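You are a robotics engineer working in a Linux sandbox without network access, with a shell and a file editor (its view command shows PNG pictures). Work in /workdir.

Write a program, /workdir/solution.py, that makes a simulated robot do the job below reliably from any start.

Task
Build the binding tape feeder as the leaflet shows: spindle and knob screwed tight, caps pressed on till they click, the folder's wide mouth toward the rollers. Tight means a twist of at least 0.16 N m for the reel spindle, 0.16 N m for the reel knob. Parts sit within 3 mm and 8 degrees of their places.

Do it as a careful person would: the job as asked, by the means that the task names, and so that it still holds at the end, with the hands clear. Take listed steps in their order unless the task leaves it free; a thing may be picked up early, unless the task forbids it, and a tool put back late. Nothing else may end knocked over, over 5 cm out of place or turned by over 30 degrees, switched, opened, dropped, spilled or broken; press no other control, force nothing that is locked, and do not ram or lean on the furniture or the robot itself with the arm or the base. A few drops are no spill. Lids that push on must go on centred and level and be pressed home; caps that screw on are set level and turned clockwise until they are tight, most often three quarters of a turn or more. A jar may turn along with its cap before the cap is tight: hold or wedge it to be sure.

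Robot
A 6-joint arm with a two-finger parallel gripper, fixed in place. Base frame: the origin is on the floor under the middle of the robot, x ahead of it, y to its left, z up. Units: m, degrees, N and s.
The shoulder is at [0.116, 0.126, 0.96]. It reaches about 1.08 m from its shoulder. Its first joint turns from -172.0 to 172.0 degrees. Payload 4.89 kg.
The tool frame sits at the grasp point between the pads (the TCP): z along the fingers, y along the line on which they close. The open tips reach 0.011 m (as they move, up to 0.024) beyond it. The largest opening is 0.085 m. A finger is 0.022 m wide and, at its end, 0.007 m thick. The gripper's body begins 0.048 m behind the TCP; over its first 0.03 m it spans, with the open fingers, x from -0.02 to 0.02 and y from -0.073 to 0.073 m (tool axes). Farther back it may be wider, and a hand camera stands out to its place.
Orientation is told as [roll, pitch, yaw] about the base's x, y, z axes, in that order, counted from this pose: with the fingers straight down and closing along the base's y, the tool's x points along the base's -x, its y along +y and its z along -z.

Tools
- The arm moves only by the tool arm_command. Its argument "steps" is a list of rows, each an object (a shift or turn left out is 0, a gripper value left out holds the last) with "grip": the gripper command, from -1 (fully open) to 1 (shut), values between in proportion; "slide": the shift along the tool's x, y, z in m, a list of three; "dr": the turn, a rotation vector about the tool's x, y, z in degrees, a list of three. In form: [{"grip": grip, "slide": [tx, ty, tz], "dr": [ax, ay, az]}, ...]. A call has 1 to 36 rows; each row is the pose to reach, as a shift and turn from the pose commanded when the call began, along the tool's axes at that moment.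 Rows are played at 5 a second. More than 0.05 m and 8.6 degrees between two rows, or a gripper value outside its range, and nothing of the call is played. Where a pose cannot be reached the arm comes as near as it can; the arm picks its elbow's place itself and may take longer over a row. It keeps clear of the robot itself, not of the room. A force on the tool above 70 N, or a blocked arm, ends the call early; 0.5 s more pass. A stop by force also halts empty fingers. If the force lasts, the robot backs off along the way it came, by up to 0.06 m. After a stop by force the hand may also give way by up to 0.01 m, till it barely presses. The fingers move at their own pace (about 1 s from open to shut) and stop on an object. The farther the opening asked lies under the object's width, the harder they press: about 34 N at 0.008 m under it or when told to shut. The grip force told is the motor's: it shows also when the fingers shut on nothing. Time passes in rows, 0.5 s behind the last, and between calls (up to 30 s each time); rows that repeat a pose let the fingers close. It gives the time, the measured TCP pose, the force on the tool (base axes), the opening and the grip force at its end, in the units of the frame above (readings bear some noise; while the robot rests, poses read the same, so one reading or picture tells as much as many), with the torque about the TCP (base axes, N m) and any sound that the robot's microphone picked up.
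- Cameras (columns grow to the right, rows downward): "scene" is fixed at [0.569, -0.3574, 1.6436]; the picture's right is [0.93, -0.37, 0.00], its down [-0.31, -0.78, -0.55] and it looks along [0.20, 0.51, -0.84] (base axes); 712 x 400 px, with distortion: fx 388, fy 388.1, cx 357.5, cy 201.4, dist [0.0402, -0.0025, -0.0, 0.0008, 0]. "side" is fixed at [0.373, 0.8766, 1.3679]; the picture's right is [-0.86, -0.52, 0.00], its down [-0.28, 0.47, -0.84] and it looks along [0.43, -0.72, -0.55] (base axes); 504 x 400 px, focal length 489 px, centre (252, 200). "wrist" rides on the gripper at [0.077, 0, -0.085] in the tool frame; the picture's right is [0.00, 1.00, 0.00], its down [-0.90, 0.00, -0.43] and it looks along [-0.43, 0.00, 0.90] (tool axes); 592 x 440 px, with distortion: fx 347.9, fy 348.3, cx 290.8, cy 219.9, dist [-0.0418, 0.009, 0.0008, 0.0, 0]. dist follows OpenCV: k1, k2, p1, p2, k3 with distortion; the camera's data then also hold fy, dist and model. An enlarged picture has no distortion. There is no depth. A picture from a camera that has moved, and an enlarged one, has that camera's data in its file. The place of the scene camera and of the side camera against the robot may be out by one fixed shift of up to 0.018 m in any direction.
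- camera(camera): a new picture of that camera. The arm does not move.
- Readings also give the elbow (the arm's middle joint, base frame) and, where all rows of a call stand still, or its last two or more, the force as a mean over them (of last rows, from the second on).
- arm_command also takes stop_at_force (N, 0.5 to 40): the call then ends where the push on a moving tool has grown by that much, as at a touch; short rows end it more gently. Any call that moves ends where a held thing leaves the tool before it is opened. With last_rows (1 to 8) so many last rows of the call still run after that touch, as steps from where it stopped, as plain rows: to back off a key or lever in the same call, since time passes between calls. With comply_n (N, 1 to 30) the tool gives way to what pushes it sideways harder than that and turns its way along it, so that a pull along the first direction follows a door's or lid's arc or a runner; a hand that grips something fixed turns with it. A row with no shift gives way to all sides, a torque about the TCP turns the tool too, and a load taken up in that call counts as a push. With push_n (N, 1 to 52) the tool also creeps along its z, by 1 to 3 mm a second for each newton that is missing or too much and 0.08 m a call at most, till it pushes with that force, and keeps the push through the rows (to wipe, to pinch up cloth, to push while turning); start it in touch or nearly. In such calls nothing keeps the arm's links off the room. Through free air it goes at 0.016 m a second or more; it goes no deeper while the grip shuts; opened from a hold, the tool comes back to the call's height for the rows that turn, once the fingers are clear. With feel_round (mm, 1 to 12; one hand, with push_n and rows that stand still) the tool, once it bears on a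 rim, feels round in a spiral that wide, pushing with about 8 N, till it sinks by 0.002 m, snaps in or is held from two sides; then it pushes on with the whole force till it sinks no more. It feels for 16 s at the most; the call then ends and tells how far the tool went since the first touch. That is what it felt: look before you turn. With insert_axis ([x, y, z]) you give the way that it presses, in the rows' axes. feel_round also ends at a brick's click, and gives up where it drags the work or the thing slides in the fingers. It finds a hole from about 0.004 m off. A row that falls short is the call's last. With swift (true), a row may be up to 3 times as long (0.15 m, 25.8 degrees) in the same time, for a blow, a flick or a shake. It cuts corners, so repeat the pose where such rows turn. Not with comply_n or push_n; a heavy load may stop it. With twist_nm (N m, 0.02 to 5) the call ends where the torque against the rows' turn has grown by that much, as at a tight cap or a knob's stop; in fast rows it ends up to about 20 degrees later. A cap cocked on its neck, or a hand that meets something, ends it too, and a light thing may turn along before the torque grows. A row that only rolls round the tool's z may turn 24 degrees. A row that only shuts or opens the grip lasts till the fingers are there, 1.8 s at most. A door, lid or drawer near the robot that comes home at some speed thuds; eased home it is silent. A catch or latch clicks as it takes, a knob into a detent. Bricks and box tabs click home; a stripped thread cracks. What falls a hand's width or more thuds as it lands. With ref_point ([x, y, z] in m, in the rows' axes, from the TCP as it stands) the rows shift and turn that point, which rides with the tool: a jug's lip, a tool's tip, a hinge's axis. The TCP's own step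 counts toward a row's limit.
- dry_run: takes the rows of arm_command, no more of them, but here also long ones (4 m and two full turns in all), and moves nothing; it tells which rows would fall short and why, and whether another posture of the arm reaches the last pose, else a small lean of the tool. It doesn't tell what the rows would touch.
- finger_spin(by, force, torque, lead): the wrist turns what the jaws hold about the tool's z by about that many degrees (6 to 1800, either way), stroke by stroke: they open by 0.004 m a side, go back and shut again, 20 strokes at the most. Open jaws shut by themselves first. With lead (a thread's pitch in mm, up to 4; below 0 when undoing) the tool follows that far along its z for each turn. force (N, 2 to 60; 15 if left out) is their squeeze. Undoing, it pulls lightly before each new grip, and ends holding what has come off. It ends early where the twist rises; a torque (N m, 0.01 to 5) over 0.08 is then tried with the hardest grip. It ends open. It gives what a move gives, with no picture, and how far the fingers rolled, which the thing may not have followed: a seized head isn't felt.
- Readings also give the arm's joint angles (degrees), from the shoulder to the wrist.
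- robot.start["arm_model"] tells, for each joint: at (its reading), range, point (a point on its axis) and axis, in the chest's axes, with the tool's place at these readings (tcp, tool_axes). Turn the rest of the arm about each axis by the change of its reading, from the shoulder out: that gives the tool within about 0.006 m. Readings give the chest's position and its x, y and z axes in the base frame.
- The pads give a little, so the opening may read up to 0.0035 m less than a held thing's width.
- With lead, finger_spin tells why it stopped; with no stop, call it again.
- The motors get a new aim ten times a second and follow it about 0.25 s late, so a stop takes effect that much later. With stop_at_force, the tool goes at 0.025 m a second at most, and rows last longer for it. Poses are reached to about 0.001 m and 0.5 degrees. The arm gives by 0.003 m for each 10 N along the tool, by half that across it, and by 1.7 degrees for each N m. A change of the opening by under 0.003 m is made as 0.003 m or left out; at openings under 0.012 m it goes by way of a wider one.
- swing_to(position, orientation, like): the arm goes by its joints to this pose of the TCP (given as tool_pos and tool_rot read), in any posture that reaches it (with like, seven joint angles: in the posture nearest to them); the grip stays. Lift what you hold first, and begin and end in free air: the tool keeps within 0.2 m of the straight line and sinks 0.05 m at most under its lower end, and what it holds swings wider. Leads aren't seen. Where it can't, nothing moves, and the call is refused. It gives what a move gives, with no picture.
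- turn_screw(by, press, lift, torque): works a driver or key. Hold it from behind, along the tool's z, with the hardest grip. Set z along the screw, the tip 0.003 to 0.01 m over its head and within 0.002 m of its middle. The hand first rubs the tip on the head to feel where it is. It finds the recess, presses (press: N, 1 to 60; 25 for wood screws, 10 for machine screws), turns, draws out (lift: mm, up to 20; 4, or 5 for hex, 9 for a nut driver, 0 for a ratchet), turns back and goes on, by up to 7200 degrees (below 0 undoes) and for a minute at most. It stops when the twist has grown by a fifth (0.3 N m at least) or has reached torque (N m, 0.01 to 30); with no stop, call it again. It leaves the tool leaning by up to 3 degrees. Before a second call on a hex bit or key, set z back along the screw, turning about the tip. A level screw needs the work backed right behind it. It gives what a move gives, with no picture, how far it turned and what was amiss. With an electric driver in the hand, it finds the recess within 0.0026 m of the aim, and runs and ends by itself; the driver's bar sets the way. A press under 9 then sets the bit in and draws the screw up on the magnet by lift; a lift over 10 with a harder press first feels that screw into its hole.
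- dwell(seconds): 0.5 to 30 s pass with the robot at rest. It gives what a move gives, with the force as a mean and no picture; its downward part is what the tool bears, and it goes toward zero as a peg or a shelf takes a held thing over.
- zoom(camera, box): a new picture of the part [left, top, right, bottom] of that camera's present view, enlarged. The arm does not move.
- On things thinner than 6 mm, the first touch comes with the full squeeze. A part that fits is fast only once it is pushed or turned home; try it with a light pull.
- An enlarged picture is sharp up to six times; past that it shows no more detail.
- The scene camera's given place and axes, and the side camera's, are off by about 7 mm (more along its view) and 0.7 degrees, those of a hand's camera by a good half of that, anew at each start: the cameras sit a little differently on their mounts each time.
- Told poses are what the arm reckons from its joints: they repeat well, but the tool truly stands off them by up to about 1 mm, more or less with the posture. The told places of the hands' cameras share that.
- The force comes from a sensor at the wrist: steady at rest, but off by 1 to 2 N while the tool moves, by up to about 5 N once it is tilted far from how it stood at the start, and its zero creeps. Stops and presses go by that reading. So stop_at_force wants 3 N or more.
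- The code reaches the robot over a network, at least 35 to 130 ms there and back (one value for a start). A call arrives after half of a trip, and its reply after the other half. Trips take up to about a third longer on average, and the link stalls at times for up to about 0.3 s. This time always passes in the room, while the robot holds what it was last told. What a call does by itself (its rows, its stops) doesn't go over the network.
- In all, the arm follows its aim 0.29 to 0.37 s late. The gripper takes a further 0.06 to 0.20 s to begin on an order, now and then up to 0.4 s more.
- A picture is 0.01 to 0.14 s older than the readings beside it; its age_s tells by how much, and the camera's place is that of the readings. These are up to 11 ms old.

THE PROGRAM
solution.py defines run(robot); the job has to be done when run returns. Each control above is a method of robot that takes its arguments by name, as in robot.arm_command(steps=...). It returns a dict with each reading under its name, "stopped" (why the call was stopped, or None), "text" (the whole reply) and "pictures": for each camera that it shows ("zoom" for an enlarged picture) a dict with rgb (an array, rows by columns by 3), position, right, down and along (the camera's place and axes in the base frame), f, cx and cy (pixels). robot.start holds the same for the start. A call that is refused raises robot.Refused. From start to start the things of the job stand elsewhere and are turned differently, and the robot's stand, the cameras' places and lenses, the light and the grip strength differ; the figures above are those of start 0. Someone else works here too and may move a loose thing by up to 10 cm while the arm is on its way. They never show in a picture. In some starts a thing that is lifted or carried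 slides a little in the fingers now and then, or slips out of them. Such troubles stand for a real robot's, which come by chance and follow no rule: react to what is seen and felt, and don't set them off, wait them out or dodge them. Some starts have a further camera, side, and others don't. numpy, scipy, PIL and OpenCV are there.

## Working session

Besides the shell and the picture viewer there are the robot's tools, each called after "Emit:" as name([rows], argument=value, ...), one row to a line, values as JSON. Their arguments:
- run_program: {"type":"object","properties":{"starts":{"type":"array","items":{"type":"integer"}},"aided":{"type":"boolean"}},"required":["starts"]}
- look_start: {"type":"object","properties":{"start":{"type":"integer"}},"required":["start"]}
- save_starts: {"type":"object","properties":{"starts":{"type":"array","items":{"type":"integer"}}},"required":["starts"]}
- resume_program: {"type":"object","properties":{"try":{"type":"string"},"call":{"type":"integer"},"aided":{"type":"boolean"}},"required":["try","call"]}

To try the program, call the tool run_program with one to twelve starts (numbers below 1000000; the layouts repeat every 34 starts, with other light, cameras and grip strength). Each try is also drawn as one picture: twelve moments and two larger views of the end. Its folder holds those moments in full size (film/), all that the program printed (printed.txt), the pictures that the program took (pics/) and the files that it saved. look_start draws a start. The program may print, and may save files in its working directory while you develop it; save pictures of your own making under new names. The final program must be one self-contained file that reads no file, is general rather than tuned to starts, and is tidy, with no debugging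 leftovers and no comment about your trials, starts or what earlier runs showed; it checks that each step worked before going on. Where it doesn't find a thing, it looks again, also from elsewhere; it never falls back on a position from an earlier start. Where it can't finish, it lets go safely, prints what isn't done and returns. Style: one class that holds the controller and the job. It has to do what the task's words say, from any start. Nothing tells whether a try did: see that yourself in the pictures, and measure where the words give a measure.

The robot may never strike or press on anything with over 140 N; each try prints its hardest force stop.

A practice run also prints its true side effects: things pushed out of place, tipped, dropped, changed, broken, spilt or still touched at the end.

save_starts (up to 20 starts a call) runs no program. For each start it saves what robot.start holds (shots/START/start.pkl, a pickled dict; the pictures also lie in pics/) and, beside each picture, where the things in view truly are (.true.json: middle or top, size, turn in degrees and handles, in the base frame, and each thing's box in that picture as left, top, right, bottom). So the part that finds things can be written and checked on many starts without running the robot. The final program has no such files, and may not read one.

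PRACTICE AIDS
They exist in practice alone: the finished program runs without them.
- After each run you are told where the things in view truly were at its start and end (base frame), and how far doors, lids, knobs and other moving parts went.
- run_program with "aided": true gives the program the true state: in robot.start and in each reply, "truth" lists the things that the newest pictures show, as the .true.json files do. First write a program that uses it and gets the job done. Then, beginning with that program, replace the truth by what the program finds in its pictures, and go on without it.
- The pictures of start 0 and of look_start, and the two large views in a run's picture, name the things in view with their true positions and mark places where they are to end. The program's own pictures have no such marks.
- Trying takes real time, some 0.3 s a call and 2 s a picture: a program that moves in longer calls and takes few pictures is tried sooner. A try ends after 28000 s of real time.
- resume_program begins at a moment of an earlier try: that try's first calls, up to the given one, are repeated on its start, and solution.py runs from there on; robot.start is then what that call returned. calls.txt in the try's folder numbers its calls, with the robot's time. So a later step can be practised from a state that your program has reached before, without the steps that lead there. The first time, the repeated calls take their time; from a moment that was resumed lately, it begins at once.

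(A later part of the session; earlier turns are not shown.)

```bash
cd /workdir; mkdir -p dev; cat > dev/sheet.py <<'E'
import pickle, numpy as np, json
from PIL import Image, ImageDraw
for g in range(0,20,6):
    W=Image.new('RGB',(712*2,400*3))
    for i in range(6):
        s=g+i
        if s>=20: break
        d=pickle.load(open(f'shots/{s}/start.pkl','rb'))
        im=Image.fromarray(d['pictures']['scene']['rgb'])
        ImageDraw.Draw(im).text((5,5),str(s),fill=(255,255,0))
        W.paste(im,(712*(i%2),400*(i//2)))
    W.save(f'dev/sheet{g}.png')
for s in range(20):
    d=pickle.load(open(f'shots/{s}/start.pkl','rb'))
    print(s,list(d['pictures']),d['tool_pos'],d['tool_rot'],d['chest position'],d['joint angles'])
    t=json.load(open(f'shots/{s}/pics/000_scene.true.json'))
    for x in t['things']: print('    ',x['name'],x['centre'],x['size'],x['yaw'],x['foot_top_z'])
E
python3 dev/sheet.py
```

```text
0 ['scene', 'wrist', 'side'] [0.4381, -0.022, 1.0005] [0.1, 0.0, -0.1] [0.0, -0.0001, 0.96] [-24.1, -16.0, 0.0, 124.7, 108.7, 89.9, -24.0]
     feeder base [0.89, 0.169, 0.786] [0.22, 0.115, 0.072] -81.0 [0.75, 0.821]
     nylon bush [0.767, -0.043, 0.759] [0.024, 0.023, 0.008] -90.0 [0.755, 0.763]
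     lower disc [0.872, 0.55, 0.767] [0.104, 0.101, 0.023] -93.0 [0.755, 0.778]
     binding tape roll [0.768, 0.48, 0.765] [0.058, 0.058, 0.02] -93.0 [0.755, 0.775]
     upper disc [0.865, 0.4, 0.762] [0.104, 0.101, 0.015] -93.0 [0.755, 0.77]
     guide roller [0.867, -0.182, 0.768] [0.018, 0.017, 0.026] -90.0 [0.755, 0.781]
     guide roller [0.867, -0.242, 0.768] [0.018, 0.017, 0.026] -90.0 [0.755, 0.781]
     tape folder [0.767, -0.115, 0.779] [0.048, 0.017, 0.049] -90.0 [0.755, 0.804]
     reel spindle [0.867, -0.042, 0.792] [0.026, 0.026, 0.074] -90.0 [0.755, 0.829]
     reel knob [0.867, -0.112, 0.763] [0.03, 0.029, 0.017] -90.0 [0.755, 0.772]
     roller cap [0.767, -0.193, 0.76] [0.014, 0.014, 0.011] -90.0 [0.755, 0.766]
     roller cap [0.767, -0.248, 0.76] [0.014, 0.014, 0.011] -90.0 [0.755, 0.766]
1 ['scene', 'wrist', 'side'] [0.527, 0.1892, 1.0605] [0.0, -0.1, -0.1] [0.0, 0.0, 0.9598] [6.7, 0.3, 0.0, 101.9, 102.2, 90.0, 6.7]
     feeder base [0.864, 0.128, 0.786] [0.22, 0.115, 0.072] -90.0 [0.75, 0.821]
     nylon bush [0.788, -0.073, 0.759] [0.024, 0.023, 0.008] -90.0 [0.755, 0.763]
     lower disc [0.856, 0.481, 0.767] [0.104, 0.101, 0.023] -91.0 [0.755, 0.778]
     binding tape roll [0.754, 0.408, 0.765] [0.058, 0.058, 0.02] -91.0 [0.755, 0.775]
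     upper disc [0.852, 0.331, 0.762] [0.104, 0.101, 0.015] -91.0 [0.755, 0.77]
     guide roller [0.888, -0.214, 0.768] [0.018, 0.017, 0.026] -90.0 [0.755, 0.781]
     guide roller [0.888, -0.274, 0.768] [0.018, 0.017, 0.026] -90.0 [0.755, 0.781]
     tape folder [0.788, -0.145, 0.779] [0.048, 0.017, 0.049] -90.0 [0.755, 0.804]
     reel spindle [0.888, -0.074, 0.792] [0.026, 0.026, 0.074] -90.0 [0.755, 0.829]
     reel knob [0.888, -0.144, 0.763] [0.03, 0.029, 0.017] -90.0 [0.755, 0.772]
     roller cap [0.788, -0.223, 0.76] [0.014, 0.014, 0.011] -90.0 [0.755, 0.766]
     roller cap [0.788, -0.278, 0.76] [0.014, 0.014, 0.011] -90.0 [0.755, 0.766]
2 ['scene', 'wrist', 'side'] [0.5634, -0.0954, 1.0646] [0.1, 0.1, 0.0] [-0.0001, -0.0001, 0.9599] [-25.9, 1.5, 0.0, 100.0, 101.3, 90.0, -25.9]
     feeder base [0.869, 0.168, 0.786] [0.22, 0.115, 0.072] -100.0 [0.75, 0.821]
     nylon bush [0.781, -0.022, 0.759] [0.024, 0.023, 0.008] -90.0 [0.755, 0.763]
     lower disc [0.859, 0.54, 0.767] [0.104, 0.101, 0.023] -91.0 [0.755, 0.778]
     binding tape roll [0.757, 0.467, 0.765] [0.058, 0.058, 0.02] -91.0 [0.755, 0.775]
     upper disc [0.856, 0.39, 0.762] [0.104, 0.101, 0.015] -91.0 [0.755, 0.77]
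     guide roller [0.88, -0.163, 0.768] [0.018, 0.017, 0.026] -90.0 [0.755, 0.781]
     guide roller [0.88, -0.223, 0.768] [0.018, 0.017, 0.026] -90.0 [0.755, 0.781]
     tape folder [0.781, -0.094, 0.779] [0.048, 0.017, 0.049] -90.0 [0.755, 0.804]
     reel spindle [0.881, -0.023, 0.792] [0.026, 0.026, 0.074] -90.0 [0.755, 0.829]
     reel knob [0.881, -0.093, 0.763] [0.03, 0.029, 0.017] -90.0 [0.755, 0.772]
     roller cap [0.78, -0.172, 0.76] [0.014, 0.014, 0.011] -90.0 [0.755, 0.766]
     roller cap [0.78, -0.227, 0.76] [0.014, 0.014, 0.011] -90.0 [0.755, 0.766]
     roller tray [0.826, -0.127, 0.756] [0.3, 0.22, 0.013] -90.0 [0.75, 0.763]
3 ['scene', 'wrist', 'side'] [0.3263, -0.2877, 1.0852] [-0.1, 0.0, 0.0] [-0.0, -0.0, 0.96] [-67.1, -16.6, 0.0, 112.5, 96.0, 90.1, -67.2]
     feeder base [0.955, 0.067, 0.786] [0.22, 0.115, 0.072] -84.0 [0.75, 0.821]
     nylon bush [0.818, -0.131, 0.759] [0.024, 0.023, 0.008] -90.0 [0.755, 0.763]
     lower disc [0.901, 0.461, 0.767] [0.104, 0.101, 0.023] -89.0 [0.755, 0.778]
     binding tape roll [0.803, 0.383, 0.765] [0.058, 0.058, 0.02] -89.0 [0.755, 0.775]
     upper disc [0.905, 0.311, 0.762] [0.104, 0.101, 0.015] -89.0 [0.755, 0.77]
     guide roller [0.917, -0.272, 0.768] [0.018, 0.017, 0.026] -90.0 [0.755, 0.781]
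     guide roller [0.917, -0.332, 0.768] [0.018, 0.017, 0.026] -90.0 [0.755, 0.781]
     tape folder [0.817, -0.203, 0.779] [0.048, 0.017, 0.049] -90.0 [0.755, 0.804]
     reel spindle [0.918, -0.132, 0.792] [0.026, 0.026, 0.074] -90.0 [0.755, 0.829]
     reel knob [0.917, -0.202, 0.763] [0.03, 0.029, 0.017] -90.0 [0.755, 0.772]
     roller cap [0.817, -0.281, 0.76] [0.014, 0.014, 0.011] -90.0 [0.755, 0.766]
     roller cap [0.817, -0.336, 0.76] [0.014, 0.014, 0.011] -90.0 [0.755, 0.766]
4 ['scene', 'wrist', 'side'] [0.5401, 0.3489, 1.0079] [0.0, 0.0, 0.0] [0.0, 0.0, 0.9598] [23.0, 14.3, 0.0, 93.7, 108.1, 90.0, 23.0]
     feeder base [0.917, 0.111, 0.786] [0.22, 0.115, 0.072] -81.0 [0.75, 0.821]
     nylon bush [0.832, -0.081, 0.759] [0.024, 0.023, 0.008] -89.0 [0.755, 0.763]
     lower disc [0.91, 0.496, 0.767] [0.104, 0.101, 0.023] -89.0 [0.755, 0.778]
     binding tape roll [0.812, 0.419, 0.765] [0.058, 0.058, 0.02] -89.0 [0.755, 0.775]
     upper disc [0.914, 0.346, 0.762] [0.104, 0.101, 0.015] -89.0 [0.755, 0.77]
     guide roller [0.934, -0.22, 0.768] [0.018, 0.017, 0.026] -89.0 [0.755, 0.781]
     guide roller [0.935, -0.28, 0.768] [0.018, 0.017, 0.026] -89.0 [0.755, 0.781]
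     tape folder [0.833, -0.153, 0.779] [0.048, 0.017, 0.049] -89.0 [0.755, 0.804]
     reel spindle [0.932, -0.08, 0.792] [0.026, 0.026, 0.074] -89.0 [0.755, 0.829]
     reel knob [0.933, -0.15, 0.763] [0.03, 0.029, 0.017] -89.0 [0.755, 0.772]
     roller cap [0.834, -0.231, 0.76] [0.014, 0.014, 0.011] -89.0 [0.755, 0.766]
     roller cap [0.835, -0.286, 0.76] [0.014, 0.014, 0.011] -89.0 [0.755, 0.766]
     reel tray [0.872, 0.42, 0.756] [0.3, 0.22, 0.013] -89.0 [0.75, 0.763]
5 ['scene', 'wrist', 'side'] [0.3714, 0.3762, 1.0125] [0.0, 0.1, -0.2] [-0.0001, -0.0, 0.96] [34.4, 0.0, 0.0, 109.4, 109.4, 89.9, 34.6]
     feeder base [0.802, 0.061, 0.786] [0.22, 0.115, 0.072] -99.0 [0.75, 0.821]
     nylon bush [0.685, -0.12, 0.759] [0.024, 0.023, 0.008] -90.0 [0.755, 0.763]
     lower disc [0.759, 0.433, 0.767] [0.104, 0.101, 0.023] -91.0 [0.755, 0.778]
     binding tape roll [0.657, 0.361, 0.765] [0.058, 0.058, 0.02] -91.0 [0.755, 0.775]
     upper disc [0.755, 0.283, 0.762] [0.104, 0.101, 0.015] -91.0 [0.755, 0.77]
     guide roller [0.785, -0.26, 0.768] [0.018, 0.017, 0.026] -90.0 [0.755, 0.781]
     guide roller [0.785, -0.32, 0.768] [0.018, 0.017, 0.026] -90.0 [0.755, 0.781]
     tape folder [0.685, -0.192, 0.779] [0.048, 0.017, 0.049] -90.0 [0.755, 0.804]
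     reel spindle [0.785, -0.12, 0.792] [0.026, 0.026, 0.074] -90.0 [0.755, 0.829]
     reel knob [0.785, -0.19, 0.763] [0.03, 0.029, 0.017] -90.0 [0.755, 0.772]
     roller cap [0.685, -0.27, 0.76] [0.014, 0.014, 0.011] -90.0 [0.755, 0.766]
     roller cap [0.685, -0.325, 0.76] [0.014, 0.014, 0.011] -90.0 [0.755, 0.766]
     reel tray [0.717, 0.359, 0.756] [0.3, 0.22, 0.013] -91.0 [0.75, 0.763]
6 ['scene', 'wrist', 'side'] [0.4617, -0.1699, 1.0378] [-0.1, 0.0, 0.0] [-0.0002, 0.0, 0.9599] [-40.8, -8.7, 0.0, 113.5, 104.9, 90.0, -40.8]
     feeder base [0.949, 0.055, 0.786] [0.22, 0.115, 0.072] -86.0 [0.75, 0.821]
     nylon bush [0.816, -0.139, 0.759] [0.024, 0.023, 0.008] -87.0 [0.755, 0.763]
     lower disc [0.904, 0.458, 0.767] [0.104, 0.101, 0.023] -86.0 [0.755, 0.778]
     binding tape roll [0.809, 0.377, 0.765] [0.058, 0.058, 0.02] -86.0 [0.755, 0.775]
     upper disc [0.914, 0.309, 0.762] [0.104, 0.101, 0.015] -86.0 [0.755, 0.77]
     guide roller [0.923, -0.274, 0.768] [0.018, 0.017, 0.026] -87.0 [0.755, 0.781]
     guide roller [0.926, -0.334, 0.768] [0.018, 0.017, 0.026] -87.0 [0.755, 0.781]
     tape folder [0.82, -0.211, 0.779] [0.048, 0.017, 0.049] -87.0 [0.755, 0.804]
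     reel spindle [0.916, -0.134, 0.792] [0.026, 0.026, 0.074] -87.0 [0.755, 0.829]
     reel knob [0.92, -0.204, 0.763] [0.03, 0.029, 0.017] -87.0 [0.755, 0.772]
     roller cap [0.823, -0.288, 0.76] [0.014, 0.014, 0.011] -87.0 [0.755, 0.766]
     roller cap [0.826, -0.343, 0.76] [0.014, 0.014, 0.011] -87.0 [0.755, 0.766]
7 ['scene', 'wrist', 'side'] [0.5326, 0.3505, 1.0563] [0.0, 0.0, 0.0] [-0.0002, -0.0, 0.96] [23.4, 12.0, 0.0, 89.3, 101.4, 89.9, 23.4]
     feeder base [0.954, 0.16, 0.786] [0.22, 0.115, 0.072] -97.0 [0.75, 0.821]
     nylon bush [0.821, -0.018, 0.759] [0.024, 0.023, 0.008] -90.0 [0.755, 0.763]
     lower disc [0.9, 0.531, 0.767] [0.104, 0.101, 0.023] -91.0 [0.755, 0.778]
     binding tape roll [0.799, 0.457, 0.765] [0.058, 0.058, 0.02] -91.0 [0.755, 0.775]
     upper disc [0.898, 0.381, 0.762] [0.104, 0.101, 0.015] -91.0 [0.755, 0.77]
     guide roller [0.922, -0.157, 0.768] [0.018, 0.017, 0.026] -90.0 [0.755, 0.781]
     guide roller [0.922, -0.217, 0.768] [0.018, 0.017, 0.026] -90.0 [0.755, 0.781]
     tape folder [0.821, -0.09, 0.779] [0.048, 0.017, 0.049] -90.0 [0.755, 0.804]
     reel spindle [0.921, -0.017, 0.792] [0.026, 0.026, 0.074] -90.0 [0.755, 0.829]
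     reel knob [0.921, -0.087, 0.763] [0.03, 0.029, 0.017] -90.0 [0.755, 0.772]
     roller cap [0.822, -0.168, 0.76] [0.014, 0.014, 0.011] -90.0 [0.755, 0.766]
     roller cap [0.822, -0.223, 0.76] [0.014, 0.014, 0.011] -90.0 [0.755, 0.766]
8 ['scene', 'wrist', 'side'] [0.6249, -0.1239, 1.025] [0.0, 0.0, 0.1] [-0.0001, -0.0, 0.9601] [-25.8, 11.7, 0.0, 94.5, 106.2, 90.0, -25.8]
     feeder base [0.939, 0.221, 0.786] [0.22, 0.115, 0.072] -95.0 [0.75, 0.821]
     nylon bush [0.834, 0.028, 0.759] [0.024, 0.023, 0.008] -90.0 [0.755, 0.763]
     lower disc [0.92, 0.581, 0.767] [0.104, 0.101, 0.023] -90.0 [0.755, 0.778]
     binding tape roll [0.82, 0.506, 0.765] [0.058, 0.058, 0.02] -90.0 [0.755, 0.775]
     upper disc [0.919, 0.431, 0.762] [0.104, 0.101, 0.015] -90.0 [0.755, 0.77]
     guide roller [0.934, -0.113, 0.768] [0.018, 0.017, 0.026] -90.0 [0.755, 0.781]
     guide roller [0.934, -0.173, 0.768] [0.018, 0.017, 0.026] -90.0 [0.755, 0.781]
     tape folder [0.834, -0.044, 0.779] [0.048, 0.017, 0.049] -90.0 [0.755, 0.804]
     reel spindle [0.934, 0.027, 0.792] [0.026, 0.026, 0.074] -90.0 [0.755, 0.829]
     reel knob [0.934, -0.043, 0.763] [0.03, 0.029, 0.017] -90.0 [0.755, 0.772]
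     roller cap [0.834, -0.122, 0.76] [0.014, 0.014, 0.011] -90.0 [0.755, 0.766]
     roller cap [0.834, -0.177, 0.76] [0.014, 0.014, 0.011] -90.0 [0.755, 0.766]
     roller tray [0.879, -0.077, 0.756] [0.3, 0.22, 0.013] -90.0 [0.75, 0.763]
9 ['scene', 'wrist', 'side'] [0.5267, 0.1916, 1.0471] [0.0, 0.0, 0.0] [0.0001, 0.0, 0.9601] [6.9, 0.8, 0.0, 103.3, 104.2, 90.0, 6.9]
     feeder base [0.897, 0.105, 0.786] [0.22, 0.115, 0.072] -90.0 [0.75, 0.821]
     nylon bush [0.775, -0.084, 0.759] [0.024, 0.023, 0.008] -89.0 [0.755, 0.763]
     lower disc [0.858, 0.491, 0.767] [0.104, 0.101, 0.023] -86.0 [0.755, 0.778]
     binding tape roll [0.763, 0.41, 0.765] [0.058, 0.058, 0.02] -86.0 [0.755, 0.775]
     upper disc [0.868, 0.342, 0.762] [0.104, 0.101, 0.015] -86.0 [0.755, 0.77]
     guide roller [0.878, -0.222, 0.768] [0.018, 0.017, 0.026] -89.0 [0.755, 0.781]
     guide roller [0.879, -0.282, 0.768] [0.018, 0.017, 0.026] -89.0 [0.755, 0.781]
     tape folder [0.776, -0.156, 0.779] [0.048, 0.017, 0.049] -89.0 [0.755, 0.804]
     reel spindle [0.875, -0.082, 0.792] [0.026, 0.026, 0.074] -89.0 [0.755, 0.829]
     reel knob [0.876, -0.152, 0.763] [0.03, 0.029, 0.017] -89.0 [0.755, 0.772]
     roller cap [0.778, -0.234, 0.76] [0.014, 0.014, 0.011] -89.0 [0.755, 0.766]
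     roller cap [0.78, -0.289, 0.76] [0.014, 0.014, 0.011] -89.0 [0.755, 0.766]
10 ['scene', 'wrist', 'side'] [0.324, 0.3047, 1.0786] [0.0, 0.0, 0.0] [-0.0001, 0.0001, 0.9601] [29.7, -14.8, 0.0, 112.1, 97.4, 90.0, 29.7]
     feeder base [0.902, 0.228, 0.786] [0.22, 0.115, 0.072] -91.0 [0.75, 0.821]
     nylon bush [0.78, 0.052, 0.759] [0.024, 0.023, 0.008] -92.0 [0.755, 0.763]
     lower disc [0.865, 0.602, 0.767] [0.104, 0.101, 0.023] -94.0 [0.755, 0.778]
     binding tape roll [0.759, 0.535, 0.765] [0.058, 0.058, 0.02] -94.0 [0.755, 0.775]
     upper disc [0.853, 0.452, 0.762] [0.104, 0.101, 0.015] -94.0 [0.755, 0.77]
     guide roller [0.875, -0.092, 0.768] [0.018, 0.017, 0.026] -92.0 [0.755, 0.781]
     guide roller [0.873, -0.152, 0.768] [0.018, 0.017, 0.026] -92.0 [0.755, 0.781]
     tape folder [0.777, -0.02, 0.779] [0.048, 0.017, 0.049] -92.0 [0.755, 0.804]
     reel spindle [0.88, 0.048, 0.792] [0.026, 0.026, 0.074] -92.0 [0.755, 0.829]
     reel knob [0.877, -0.022, 0.763] [0.03, 0.029, 0.017] -92.0 [0.755, 0.772]
     roller cap [0.775, -0.098, 0.76] [0.014, 0.014, 0.011] -92.0 [0.755, 0.766]
     roller cap [0.773, -0.153, 0.76] [0.014, 0.014, 0.011] -92.0 [0.755, 0.766]
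11 ['scene', 'wrist', 'side'] [0.5296, 0.1828, 1.107] [0.0, 0.0, 0.0] [-0.0, 0.0001, 0.96] [5.9, -0.6, 0.0, 95.9, 95.2, 90.0, 5.9]
     feeder base [0.943, 0.115, 0.786] [0.22, 0.115, 0.072] -97.0 [0.75, 0.821]
     nylon bush [0.829, -0.072, 0.759] [0.024, 0.023, 0.008] -89.0 [0.755, 0.763]
     lower disc [0.922, 0.49, 0.767] [0.104, 0.101, 0.023] -90.0 [0.755, 0.778]
     binding tape roll [0.823, 0.414, 0.765] [0.058, 0.058, 0.02] -90.0 [0.755, 0.775]
     upper disc [0.923, 0.34, 0.762] [0.104, 0.101, 0.015] -90.0 [0.755, 0.77]
     guide roller [0.931, -0.211, 0.768] [0.018, 0.017, 0.026] -89.0 [0.755, 0.781]
     guide roller [0.932, -0.271, 0.768] [0.018, 0.017, 0.026] -89.0 [0.755, 0.781]
     tape folder [0.83, -0.144, 0.779] [0.048, 0.017, 0.049] -89.0 [0.755, 0.804]
     reel spindle [0.929, -0.071, 0.792] [0.026, 0.026, 0.074] -89.0 [0.755, 0.829]
     reel knob [0.93, -0.141, 0.763] [0.03, 0.029, 0.017] -89.0 [0.755, 0.772]
     roller cap [0.831, -0.222, 0.76] [0.014, 0.014, 0.011] -89.0 [0.755, 0.766]
     roller cap [0.832, -0.277, 0.76] [0.014, 0.014, 0.011] -89.0 [0.755, 0.766]
12 ['scene', 'wrist', 'side'] [0.5202, 0.1873, 1.0262] [0.0, 0.0, 0.1] [0.0002, -0.0, 0.9601] [6.5, 0.6, 0.0, 106.8, 107.4, 90.0, 6.4]
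     feeder base [0.855, 0.269, 0.786] [0.22, 0.115, 0.072] -86.0 [0.75, 0.821]
     nylon bush [0.738, 0.062, 0.759] [0.024, 0.023, 0.008] -92.0 [0.755, 0.763]
     lower disc [0.81, 0.661, 0.767] [0.104, 0.101, 0.023] -88.0 [0.755, 0.778]
     binding tape roll [0.712, 0.583, 0.765] [0.058, 0.058, 0.02] -88.0 [0.755, 0.775]
     upper disc [0.815, 0.511, 0.762] [0.104, 0.101, 0.015] -88.0 [0.755, 0.77]
     guide roller [0.832, -0.082, 0.768] [0.018, 0.017, 0.026] -92.0 [0.755, 0.781]
     guide roller [0.829, -0.142, 0.768] [0.018, 0.017, 0.026] -92.0 [0.755, 0.781]
     tape folder [0.735, -0.01, 0.779] [0.048, 0.017, 0.049] -92.0 [0.755, 0.804]
     reel spindle [0.838, 0.057, 0.792] [0.026, 0.026, 0.074] -92.0 [0.755, 0.829]
     reel knob [0.835, -0.012, 0.763] [0.03, 0.029, 0.017] -92.0 [0.755, 0.772]
     roller cap [0.732, -0.088, 0.76] [0.014, 0.014, 0.011] -92.0 [0.755, 0.766]
     roller cap [0.729, -0.143, 0.76] [0.014, 0.014, 0.011] -92.0 [0.755, 0.766]
     roller tray [0.778, -0.045, 0.756] [0.3, 0.22, 0.013] -92.0 [0.75, 0.763]
13 ['scene', 'wrist', 'side'] [0.6106, 0.0143, 1.0901] [0.0, -0.1, 0.0] [-0.0001, -0.0001, 0.96] [-12.6, 6.1, 0.0, 91.3, 97.4, 90.0, -12.6]
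     feeder base [0.82, 0.117, 0.786] [0.22, 0.115, 0.072] -89.0 [0.75, 0.821]
     nylon bush [0.732, -0.065, 0.759] [0.024, 0.023, 0.008] -92.0 [0.755, 0.763]
     lower disc [0.813, 0.47, 0.767] [0.104, 0.101, 0.023] -90.0 [0.755, 0.778]
     binding tape roll [0.713, 0.394, 0.765] [0.058, 0.058, 0.02] -90.0 [0.755, 0.775]
     upper disc [0.814, 0.32, 0.762] [0.104, 0.101, 0.015] -90.0 [0.755, 0.77]
     guide roller [0.828, -0.208, 0.768] [0.018, 0.017, 0.026] -92.0 [0.755, 0.781]
     guide roller [0.826, -0.268, 0.768] [0.018, 0.017, 0.026] -92.0 [0.755, 0.781]
     tape folder [0.73, -0.137, 0.779] [0.048, 0.017, 0.049] -92.0 [0.755, 0.804]
     reel spindle [0.832, -0.068, 0.792] [0.026, 0.026, 0.074] -92.0 [0.755, 0.829]
     reel knob [0.83, -0.138, 0.763] [0.03, 0.029, 0.017] -92.0 [0.755, 0.772]
     roller cap [0.727, -0.214, 0.76] [0.014, 0.014, 0.011] -92.0 [0.755, 0.766]
     roller cap [0.725, -0.269, 0.76] [0.014, 0.014, 0.011] -92.0 [0.755, 0.766]
     roller tray [0.774, -0.171, 0.756] [0.3, 0.22, 0.013] -92.0 [0.75, 0.763]
14 ['scene', 'wrist', 'side'] [0.4029, 0.2427, 1.0761] [0.0, -0.2, 0.1] [-0.0001, 0.0001, 0.9601] [16.7, -12.3, 0.0, 110.7, 98.6, 90.0, 16.5]
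     feeder base [0.857, 0.054, 0.786] [0.22, 0.115, 0.072] -90.0 [0.75, 0.821]
     nylon bush [0.735, -0.12, 0.759] [0.024, 0.023, 0.008] -90.0 [0.755, 0.763]
     lower disc [0.824, 0.408, 0.767] [0.104, 0.101, 0.023] -91.0 [0.755, 0.778]
     binding tape roll [0.722, 0.335, 0.765] [0.058, 0.058, 0.02] -91.0 [0.755, 0.775]
     upper disc [0.821, 0.258, 0.762] [0.104, 0.101, 0.015] -91.0 [0.755, 0.77]
     guide roller [0.835, -0.26, 0.768] [0.018, 0.017, 0.026] -90.0 [0.755, 0.781]
     guide roller [0.835, -0.32, 0.768] [0.018, 0.017, 0.026] -90.0 [0.755, 0.781]
     tape folder [0.735, -0.192, 0.779] [0.048, 0.017, 0.049] -90.0 [0.755, 0.804]
     reel spindle [0.835, -0.12, 0.792] [0.026, 0.026, 0.074] -90.0 [0.755, 0.829]
     reel knob [0.835, -0.19, 0.763] [0.03, 0.029, 0.017] -90.0 [0.755, 0.772]
     roller cap [0.735, -0.27, 0.76] [0.014, 0.014, 0.011] -90.0 [0.755, 0.766]
     roller cap [0.735, -0.325, 0.76] [0.014, 0.014, 0.011] -90.0 [0.755, 0.766]
15 ['scene', 'wrist', 'side'] [0.4585, 0.248, 1.0981] [0.0, -0.1, 0.0] [0.0, 0.0001, 0.9598] [15.3, -5.4, 0.0, 101.8, 96.4, 90.0, 15.3]
     feeder base [0.8, 0.115, 0.786] [0.22, 0.115, 0.072] -85.0 [0.75, 0.821]
     nylon bush [0.683, -0.076, 0.759] [0.024, 0.023, 0.008] -91.0 [0.755, 0.763]
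     lower disc [0.77, 0.48, 0.767] [0.104, 0.101, 0.023] -90.0 [0.755, 0.778]
     binding tape roll [0.67, 0.405, 0.765] [0.058, 0.058, 0.02] -90.0 [0.755, 0.775]
     upper disc [0.77, 0.33, 0.762] [0.104, 0.101, 0.015] -90.0 [0.755, 0.77]
     guide roller [0.781, -0.218, 0.768] [0.018, 0.017, 0.026] -91.0 [0.755, 0.781]
     guide roller [0.78, -0.278, 0.768] [0.018, 0.017, 0.026] -91.0 [0.755, 0.781]
     tape folder [0.682, -0.148, 0.779] [0.048, 0.017, 0.049] -91.0 [0.755, 0.804]
     reel spindle [0.783, -0.078, 0.792] [0.026, 0.026, 0.074] -91.0 [0.755, 0.829]
     reel knob [0.782, -0.148, 0.763] [0.03, 0.029, 0.017] -91.0 [0.755, 0.772]
     roller cap [0.681, -0.226, 0.76] [0.014, 0.014, 0.011] -91.0 [0.755, 0.766]
     roller cap [0.68, -0.281, 0.76] [0.014, 0.014, 0.011] -91.0 [0.755, 0.766]
16 ['scene', 'wrist', 'side'] [0.4237, 0.1891, 1.0166] [-0.1, 0.1, 0.0] [0.0001, 0.0, 0.9599] [8.4, -11.7, 0.0, 119.2, 107.4, 90.0, 8.4]
     feeder base [0.845, 0.272, 0.786] [0.22, 0.115, 0.072] -90.0 [0.75, 0.821]
     nylon bush [0.725, 0.089, 0.759] [0.024, 0.023, 0.008] -91.0 [0.755, 0.763]
     lower disc [0.815, 0.632, 0.767] [0.104, 0.101, 0.023] -88.0 [0.755, 0.778]
     binding tape roll [0.717, 0.554, 0.765] [0.058, 0.058, 0.02] -88.0 [0.755, 0.775]
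     upper disc [0.82, 0.482, 0.762] [0.104, 0.101, 0.015] -88.0 [0.755, 0.77]
     guide roller [0.822, -0.053, 0.768] [0.018, 0.017, 0.026] -91.0 [0.755, 0.781]
     guide roller [0.821, -0.113, 0.768] [0.018, 0.017, 0.026] -91.0 [0.755, 0.781]
     tape folder [0.723, 0.017, 0.779] [0.048, 0.017, 0.049] -91.0 [0.755, 0.804]
     reel spindle [0.825, 0.087, 0.792] [0.026, 0.026, 0.074] -91.0 [0.755, 0.829]
     reel knob [0.823, 0.017, 0.763] [0.03, 0.029, 0.017] -91.0 [0.755, 0.772]
     roller cap [0.722, -0.06, 0.76] [0.014, 0.014, 0.011] -91.0 [0.755, 0.766]
     roller cap [0.72, -0.115, 0.76] [0.014, 0.014, 0.011] -91.0 [0.755, 0.766]
17 ['scene', 'wrist', 'side'] [0.4776, 0.3605, 1.038] [0.0, 0.1, -0.1] [-0.0, 0.0001, 0.9601] [26.8, 7.7, 0.0, 97.3, 104.9, 90.0, 26.8]
     feeder base [0.789, 0.274, 0.786] [0.22, 0.115, 0.072] -86.0 [0.75, 0.821]
     nylon bush [0.67, 0.075, 0.759] [0.024, 0.023, 0.008] -86.0 [0.755, 0.763]
     lower disc [0.77, 0.63, 0.767] [0.104, 0.101, 0.023] -90.0 [0.755, 0.778]
     binding tape roll [0.67, 0.555, 0.765] [0.058, 0.058, 0.02] -90.0 [0.755, 0.775]
     upper disc [0.77, 0.48, 0.762] [0.104, 0.101, 0.015] -90.0 [0.755, 0.77]
     guide roller [0.78, -0.057, 0.768] [0.018, 0.017, 0.026] -86.0 [0.755, 0.781]
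     guide roller [0.785, -0.117, 0.768] [0.018, 0.017, 0.026] -86.0 [0.755, 0.781]
     tape folder [0.675, 0.003, 0.779] [0.048, 0.017, 0.049] -86.0 [0.755, 0.804]
     reel spindle [0.769, 0.083, 0.792] [0.026, 0.026, 0.074] -86.0 [0.755, 0.829]
     reel knob [0.775, 0.013, 0.763] [0.03, 0.029, 0.017] -86.0 [0.755, 0.772]
     roller cap [0.681, -0.075, 0.76] [0.014, 0.014, 0.011] -86.0 [0.755, 0.766]
     roller cap [0.685, -0.13, 0.76] [0.014, 0.014, 0.011] -86.0 [0.755, 0.766]
     reel tray [0.73, 0.555, 0.756] [0.3, 0.22, 0.013] -90.0 [0.75, 0.763]
18 ['scene', 'wrist', 'side'] [0.461, -0.2888, 1.0815] [0.0, 0.0, 0.0] [0.0002, -0.0001, 0.96] [-51.5, -1.6, 0.0, 100.6, 99.0, 90.0, -51.5]
     feeder base [0.9, 0.171, 0.786] [0.22, 0.115, 0.072] -86.0 [0.75, 0.821]
     nylon bush [0.789, -0.033, 0.759] [0.024, 0.023, 0.008] -92.0 [0.755, 0.763]
     lower disc [0.853, 0.539, 0.767] [0.104, 0.101, 0.023] -88.0 [0.755, 0.778]
     binding tape roll [0.756, 0.459, 0.765] [0.058, 0.058, 0.02] -88.0 [0.755, 0.775]
     upper disc [0.859, 0.389, 0.762] [0.104, 0.101, 0.015] -88.0 [0.755, 0.77]
     guide roller [0.884, -0.176, 0.768] [0.018, 0.017, 0.026] -92.0 [0.755, 0.781]
     guide roller [0.883, -0.236, 0.768] [0.018, 0.017, 0.026] -92.0 [0.755, 0.781]
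     tape folder [0.787, -0.105, 0.779] [0.048, 0.017, 0.049] -92.0 [0.755, 0.804]
     reel spindle [0.889, -0.036, 0.792] [0.026, 0.026, 0.074] -92.0 [0.755, 0.829]
     reel knob [0.887, -0.106, 0.763] [0.03, 0.029, 0.017] -92.0 [0.755, 0.772]
     roller cap [0.784, -0.183, 0.76] [0.014, 0.014, 0.011] -92.0 [0.755, 0.766]
     roller cap [0.783, -0.238, 0.76] [0.014, 0.014, 0.011] -92.0 [0.755, 0.766]
19 ['scene', 'wrist', 'side'] [0.5184, -0.2619, 1.002] [0.0, 0.0, 0.0] [0.0001, 0.0, 0.9602] [-44.4, 6.0, 0.0, 104.7, 110.7, 90.0, -44.4]
     feeder base [0.909, 0.109, 0.786] [0.22, 0.115, 0.072] -96.0 [0.75, 0.821]
     nylon bush [0.785, -0.07, 0.759] [0.024, 0.023, 0.008] -90.0 [0.755, 0.763]
     lower disc [0.86, 0.473, 0.767] [0.104, 0.101, 0.023] -87.0 [0.755, 0.778]
     binding tape roll [0.764, 0.392, 0.765] [0.058, 0.058, 0.02] -87.0 [0.755, 0.775]
     upper disc [0.868, 0.323, 0.762] [0.104, 0.101, 0.015] -87.0 [0.755, 0.77]
     guide roller [0.885, -0.21, 0.768] [0.018, 0.017, 0.026] -90.0 [0.755, 0.781]
     guide roller [0.885, -0.27, 0.768] [0.018, 0.017, 0.026] -90.0 [0.755, 0.781]
     tape folder [0.785, -0.142, 0.779] [0.048, 0.017, 0.049] -90.0 [0.755, 0.804]
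     reel spindle [0.885, -0.07, 0.792] [0.026, 0.026, 0.074] -90.0 [0.755, 0.829]
     reel knob [0.885, -0.14, 0.763] [0.03, 0.029, 0.017] -90.0 [0.755, 0.772]
     roller cap [0.785, -0.22, 0.76] [0.014, 0.014, 0.011] -90.0 [0.755, 0.766]
     roller cap [0.785, -0.275, 0.76] [0.014, 0.014, 0.011] -90.0 [0.755, 0.766]
     roller tray [0.83, -0.175, 0.756] [0.3, 0.22, 0.013] -90.0 [0.75, 0.763]
```

View /workdir/dev/sheet0.png

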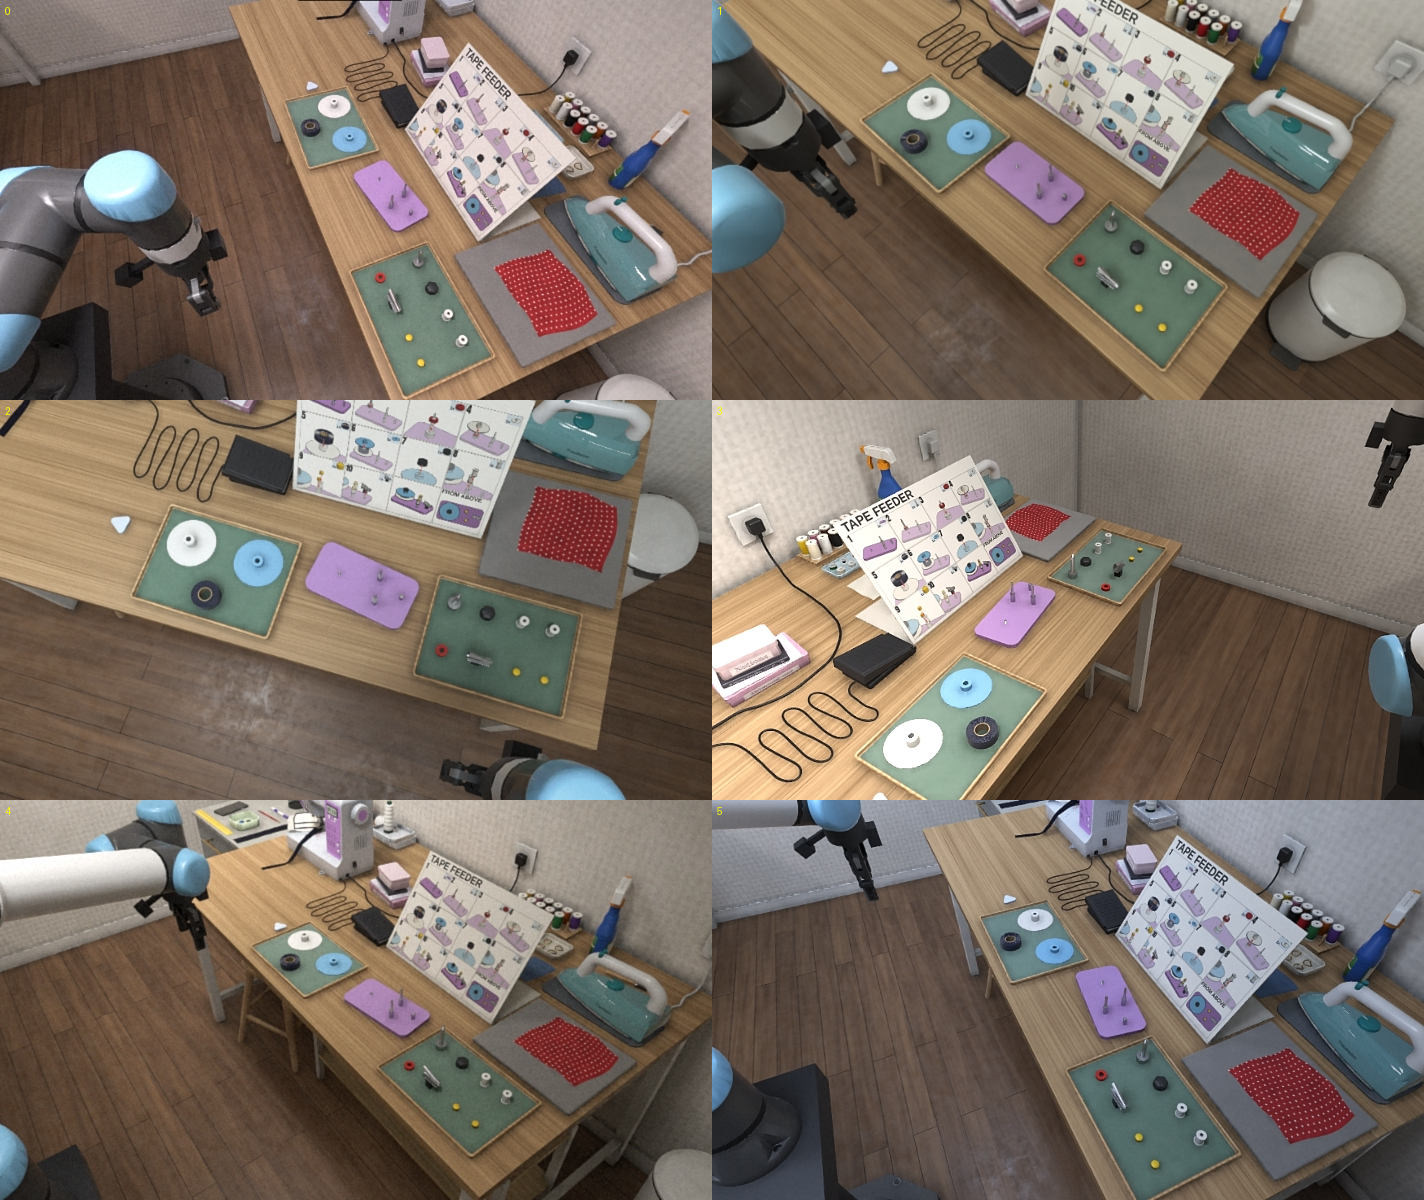

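View /workdir/dev/sheet6.png

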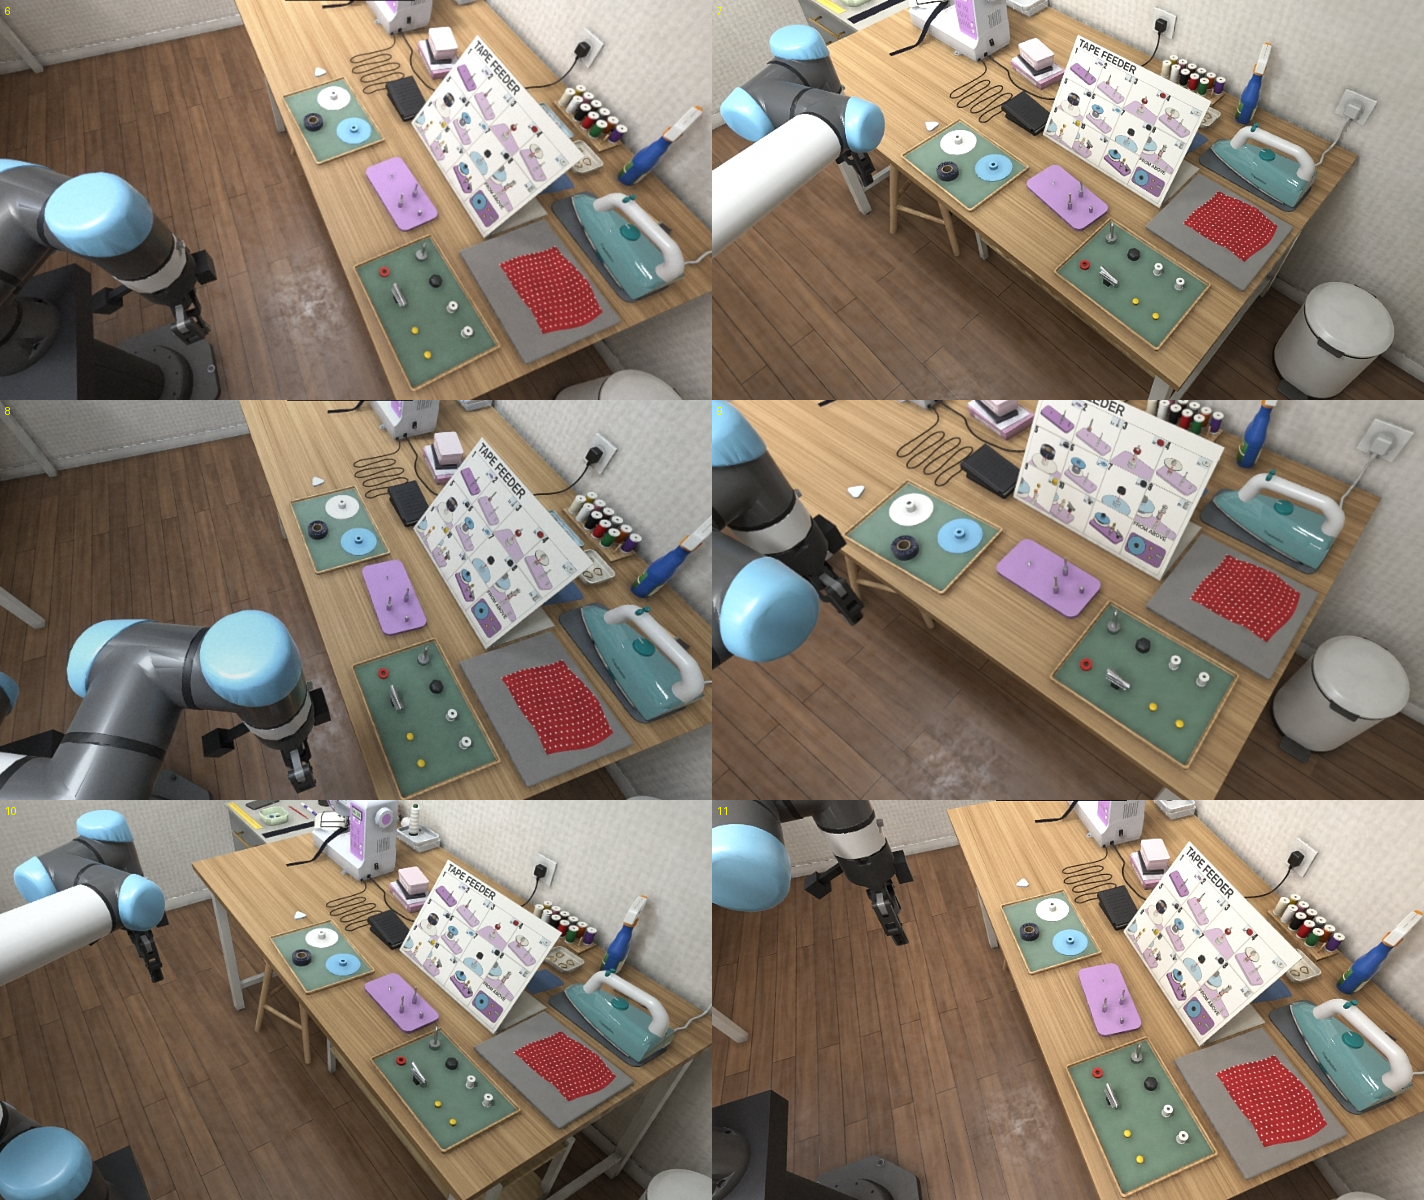

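View /workdir/dev/sheet12.png

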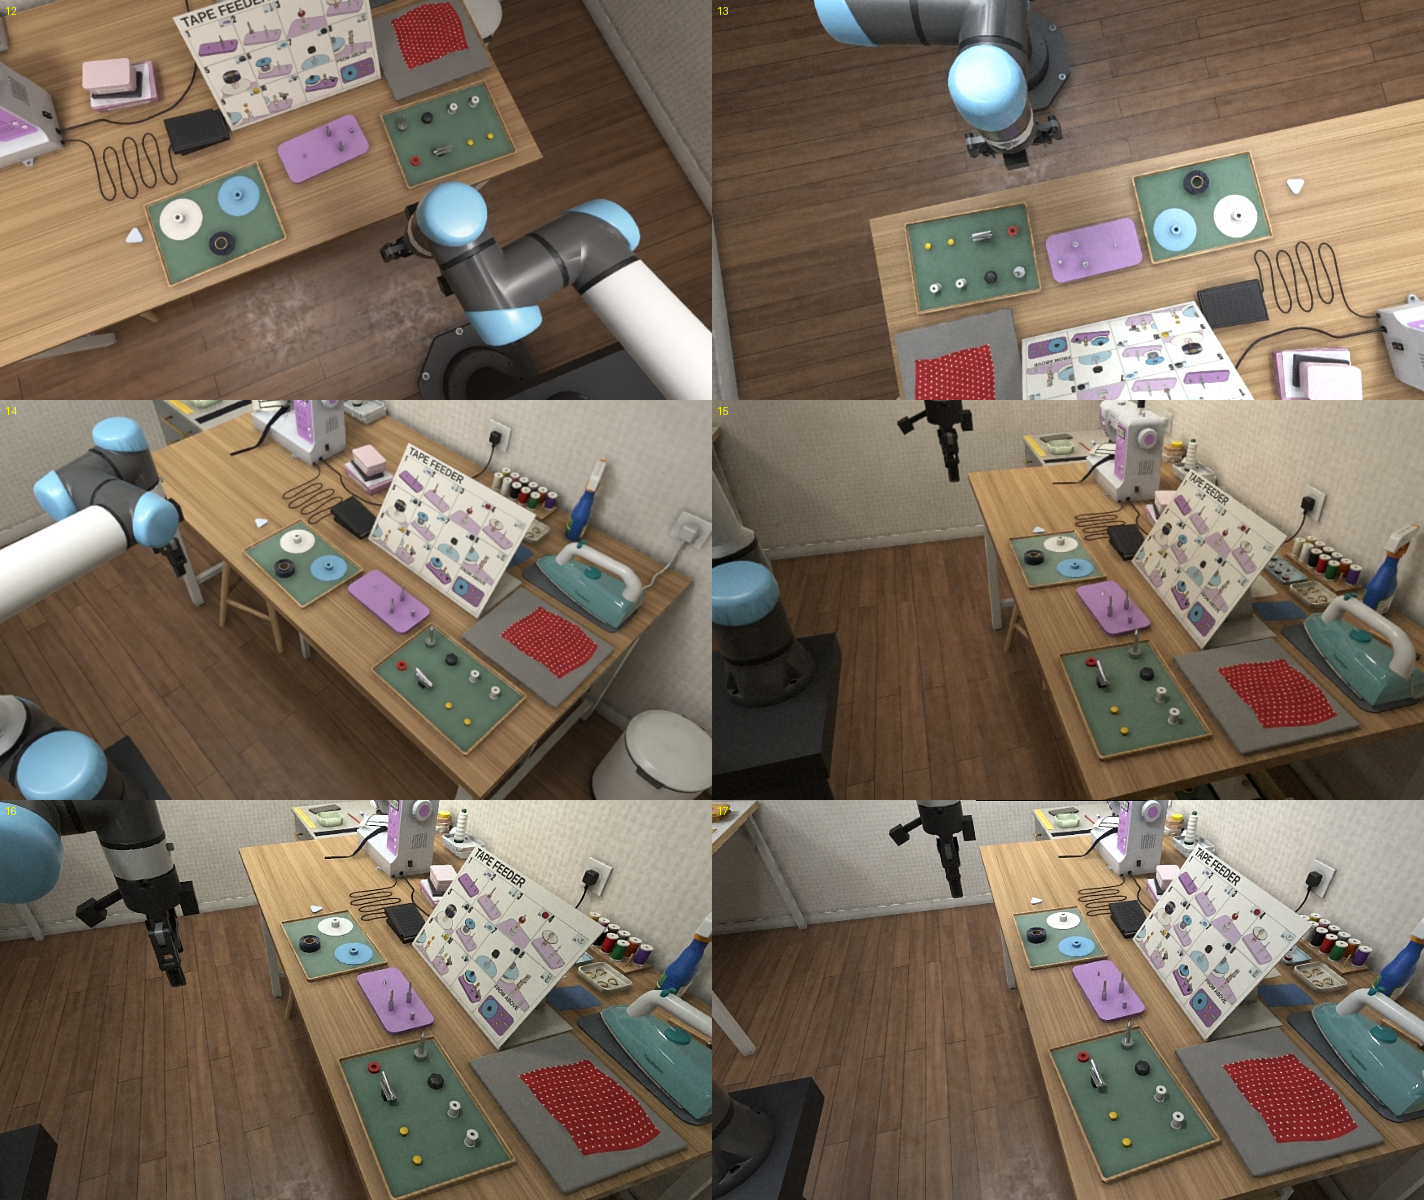

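```bash
cd /workdir; cat > solution.py <<'E'
import numpy as np, pickle
def run(robot):
    r=robot.swing_to(position=[0.80,0.16,1.08],orientation=[0,-30,0])
    print(r['text'])
    r=robot.camera(camera='wrist')
    print(r['text'])
    for j in range(3):
        for i in range(3):
            r=robot.zoom(camera='wrist',box=[110+i*120,100+j*100,110+i*120+140,100+j*100+104])
    print(r['text'])
E
```

```text
(no output)
```

Emit:
run_program(starts=[0])

```text
start 0: the program ran to its end; ended at 4 s after 11 calls; force stops 0; side effects: none; picture: runs/004_start0/film.png
truly, at the start (base frame, m): feeder base middle [0.89, 0.169, 0.786], turned -81.0 degrees; nylon bush middle [0.767, -0.043, 0.759], turned -90.0 degrees; lower disc middle [0.872, 0.55, 0.767], turned -93.0 degrees; binding tape roll middle [0.768, 0.48, 0.765], turned -93.0 degrees; upper disc middle [0.865, 0.4, 0.762], turned -93.0 degrees; guide roller middle [0.867, -0.182, 0.768], turned -90.0 degrees; guide roller middle [0.867, -0.242, 0.768], turned -90.0 degrees; tape folder middle [0.767, -0.115, 0.779], turned -90.0 degrees; reel spindle middle [0.867, -0.042, 0.792], turned -90.0 degrees; reel knob middle [0.867, -0.112, 0.763], turned -90.0 degrees; roller cap middle [0.767, -0.193, 0.76], turned -90.0 degrees; roller cap middle [0.767, -0.248, 0.76], turned -90.0 degrees
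truly, at the end (base frame, m): feeder base middle [0.89, 0.169, 0.786], turned -81.0 degrees; nylon bush middle [0.767, -0.043, 0.759], turned -90.0 degrees; lower disc middle [0.872, 0.55, 0.767], turned -93.0 degrees; binding tape roll middle [0.768, 0.48, 0.765], turned -93.0 degrees; upper disc middle [0.865, 0.4, 0.762], turned -93.0 degrees; guide roller middle [0.867, -0.182, 0.768], turned -90.0 degrees; guide roller middle [0.867, -0.242, 0.768], turned -90.0 degrees; tape folder middle [0.767, -0.115, 0.779], turned -90.0 degrees; reel spindle middle [0.867, -0.042, 0.792], turned -90.0 degrees; reel knob middle [0.867, -0.112, 0.763], turned -90.0 degrees; roller cap middle [0.767, -0.193, 0.76], turned -90.0 degrees; roller cap middle [0.767, -0.248, 0.76], turned -90.0 degrees; tape feeder leaflet middle [1.135, 0.165, 0.883], turned -90.0 degrees; roller tray middle [0.812, -0.147, 0.756], turned -90.0 degrees
time_s: 2.8
tool_pos: [0.7998, 0.1591, 1.0804]
tool_rot: [0.0, -29.9, 0.1]
wrist_force: [-0.9, -1.8, -0.7]
wrist_torque: [0.21, -0.15, 0.11]
finger_gap: 0.0853
grip_force: 0.0
joint angles: [2.3, 22.5, 0.0, 84.2, 136.6, 91.0, 1.9]
elbow: [0.2221, 0.013, 1.353]
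chest position: [0.0, -0.0001, 0.96]
chest axes: [[1.0, 0.0, 0.0], [0.0, 1.0, 0.0], [0.0, 0.0, 1.0]]
taken
4.10 times; it has an f, cx and cy of its own
```

```bash
cd /workdir; ls runs/004_start0/pics; cat > dev/mont.py <<'E'
import sys, glob
from PIL import Image, ImageDraw
out=sys.argv[1]; cols=int(sys.argv[2]); sc=float(sys.argv[3]); fs=sys.argv[4:]
ims=[Image.open(f).convert('RGB') for f in fs]
w=int(max(i.width for i in ims)*sc); h=int(max(i.height for i in ims)*sc)
W=Image.new('RGB',(w*cols,h*((len(ims)+cols-1)//cols)))
for k,(i,f) in enumerate(zip(ims,fs)):
    i=i.resize((int(i.width*sc),int(i.height*sc)),Image.LANCZOS)
    ImageDraw.Draw(i).text((3,3),f.split('/')[-1],fill=(255,255,0))
    W.paste(i,(w*(k%cols),h*(k//cols)))
W.save(out)
E
python3 dev/mont.py dev/m.png 3 0.9 runs/004_start0/pics/*zoom.png
```

```text
000_scene.json
000_scene.png
000_side.json
000_side.png
000_wrist.json
000_wrist.png
002_wrist.json
002_wrist.png
003_zoom.json
003_zoom.png
004_zoom.json
004_zoom.png
005_zoom.json
005_zoom.png
006_zoom.json
006_zoom.png
007_zoom.json
007_zoom.png
008_zoom.json
008_zoom.png
009_zoom.json
009_zoom.png
010_zoom.json
010_zoom.png
011_zoom.json
011_zoom.png
```

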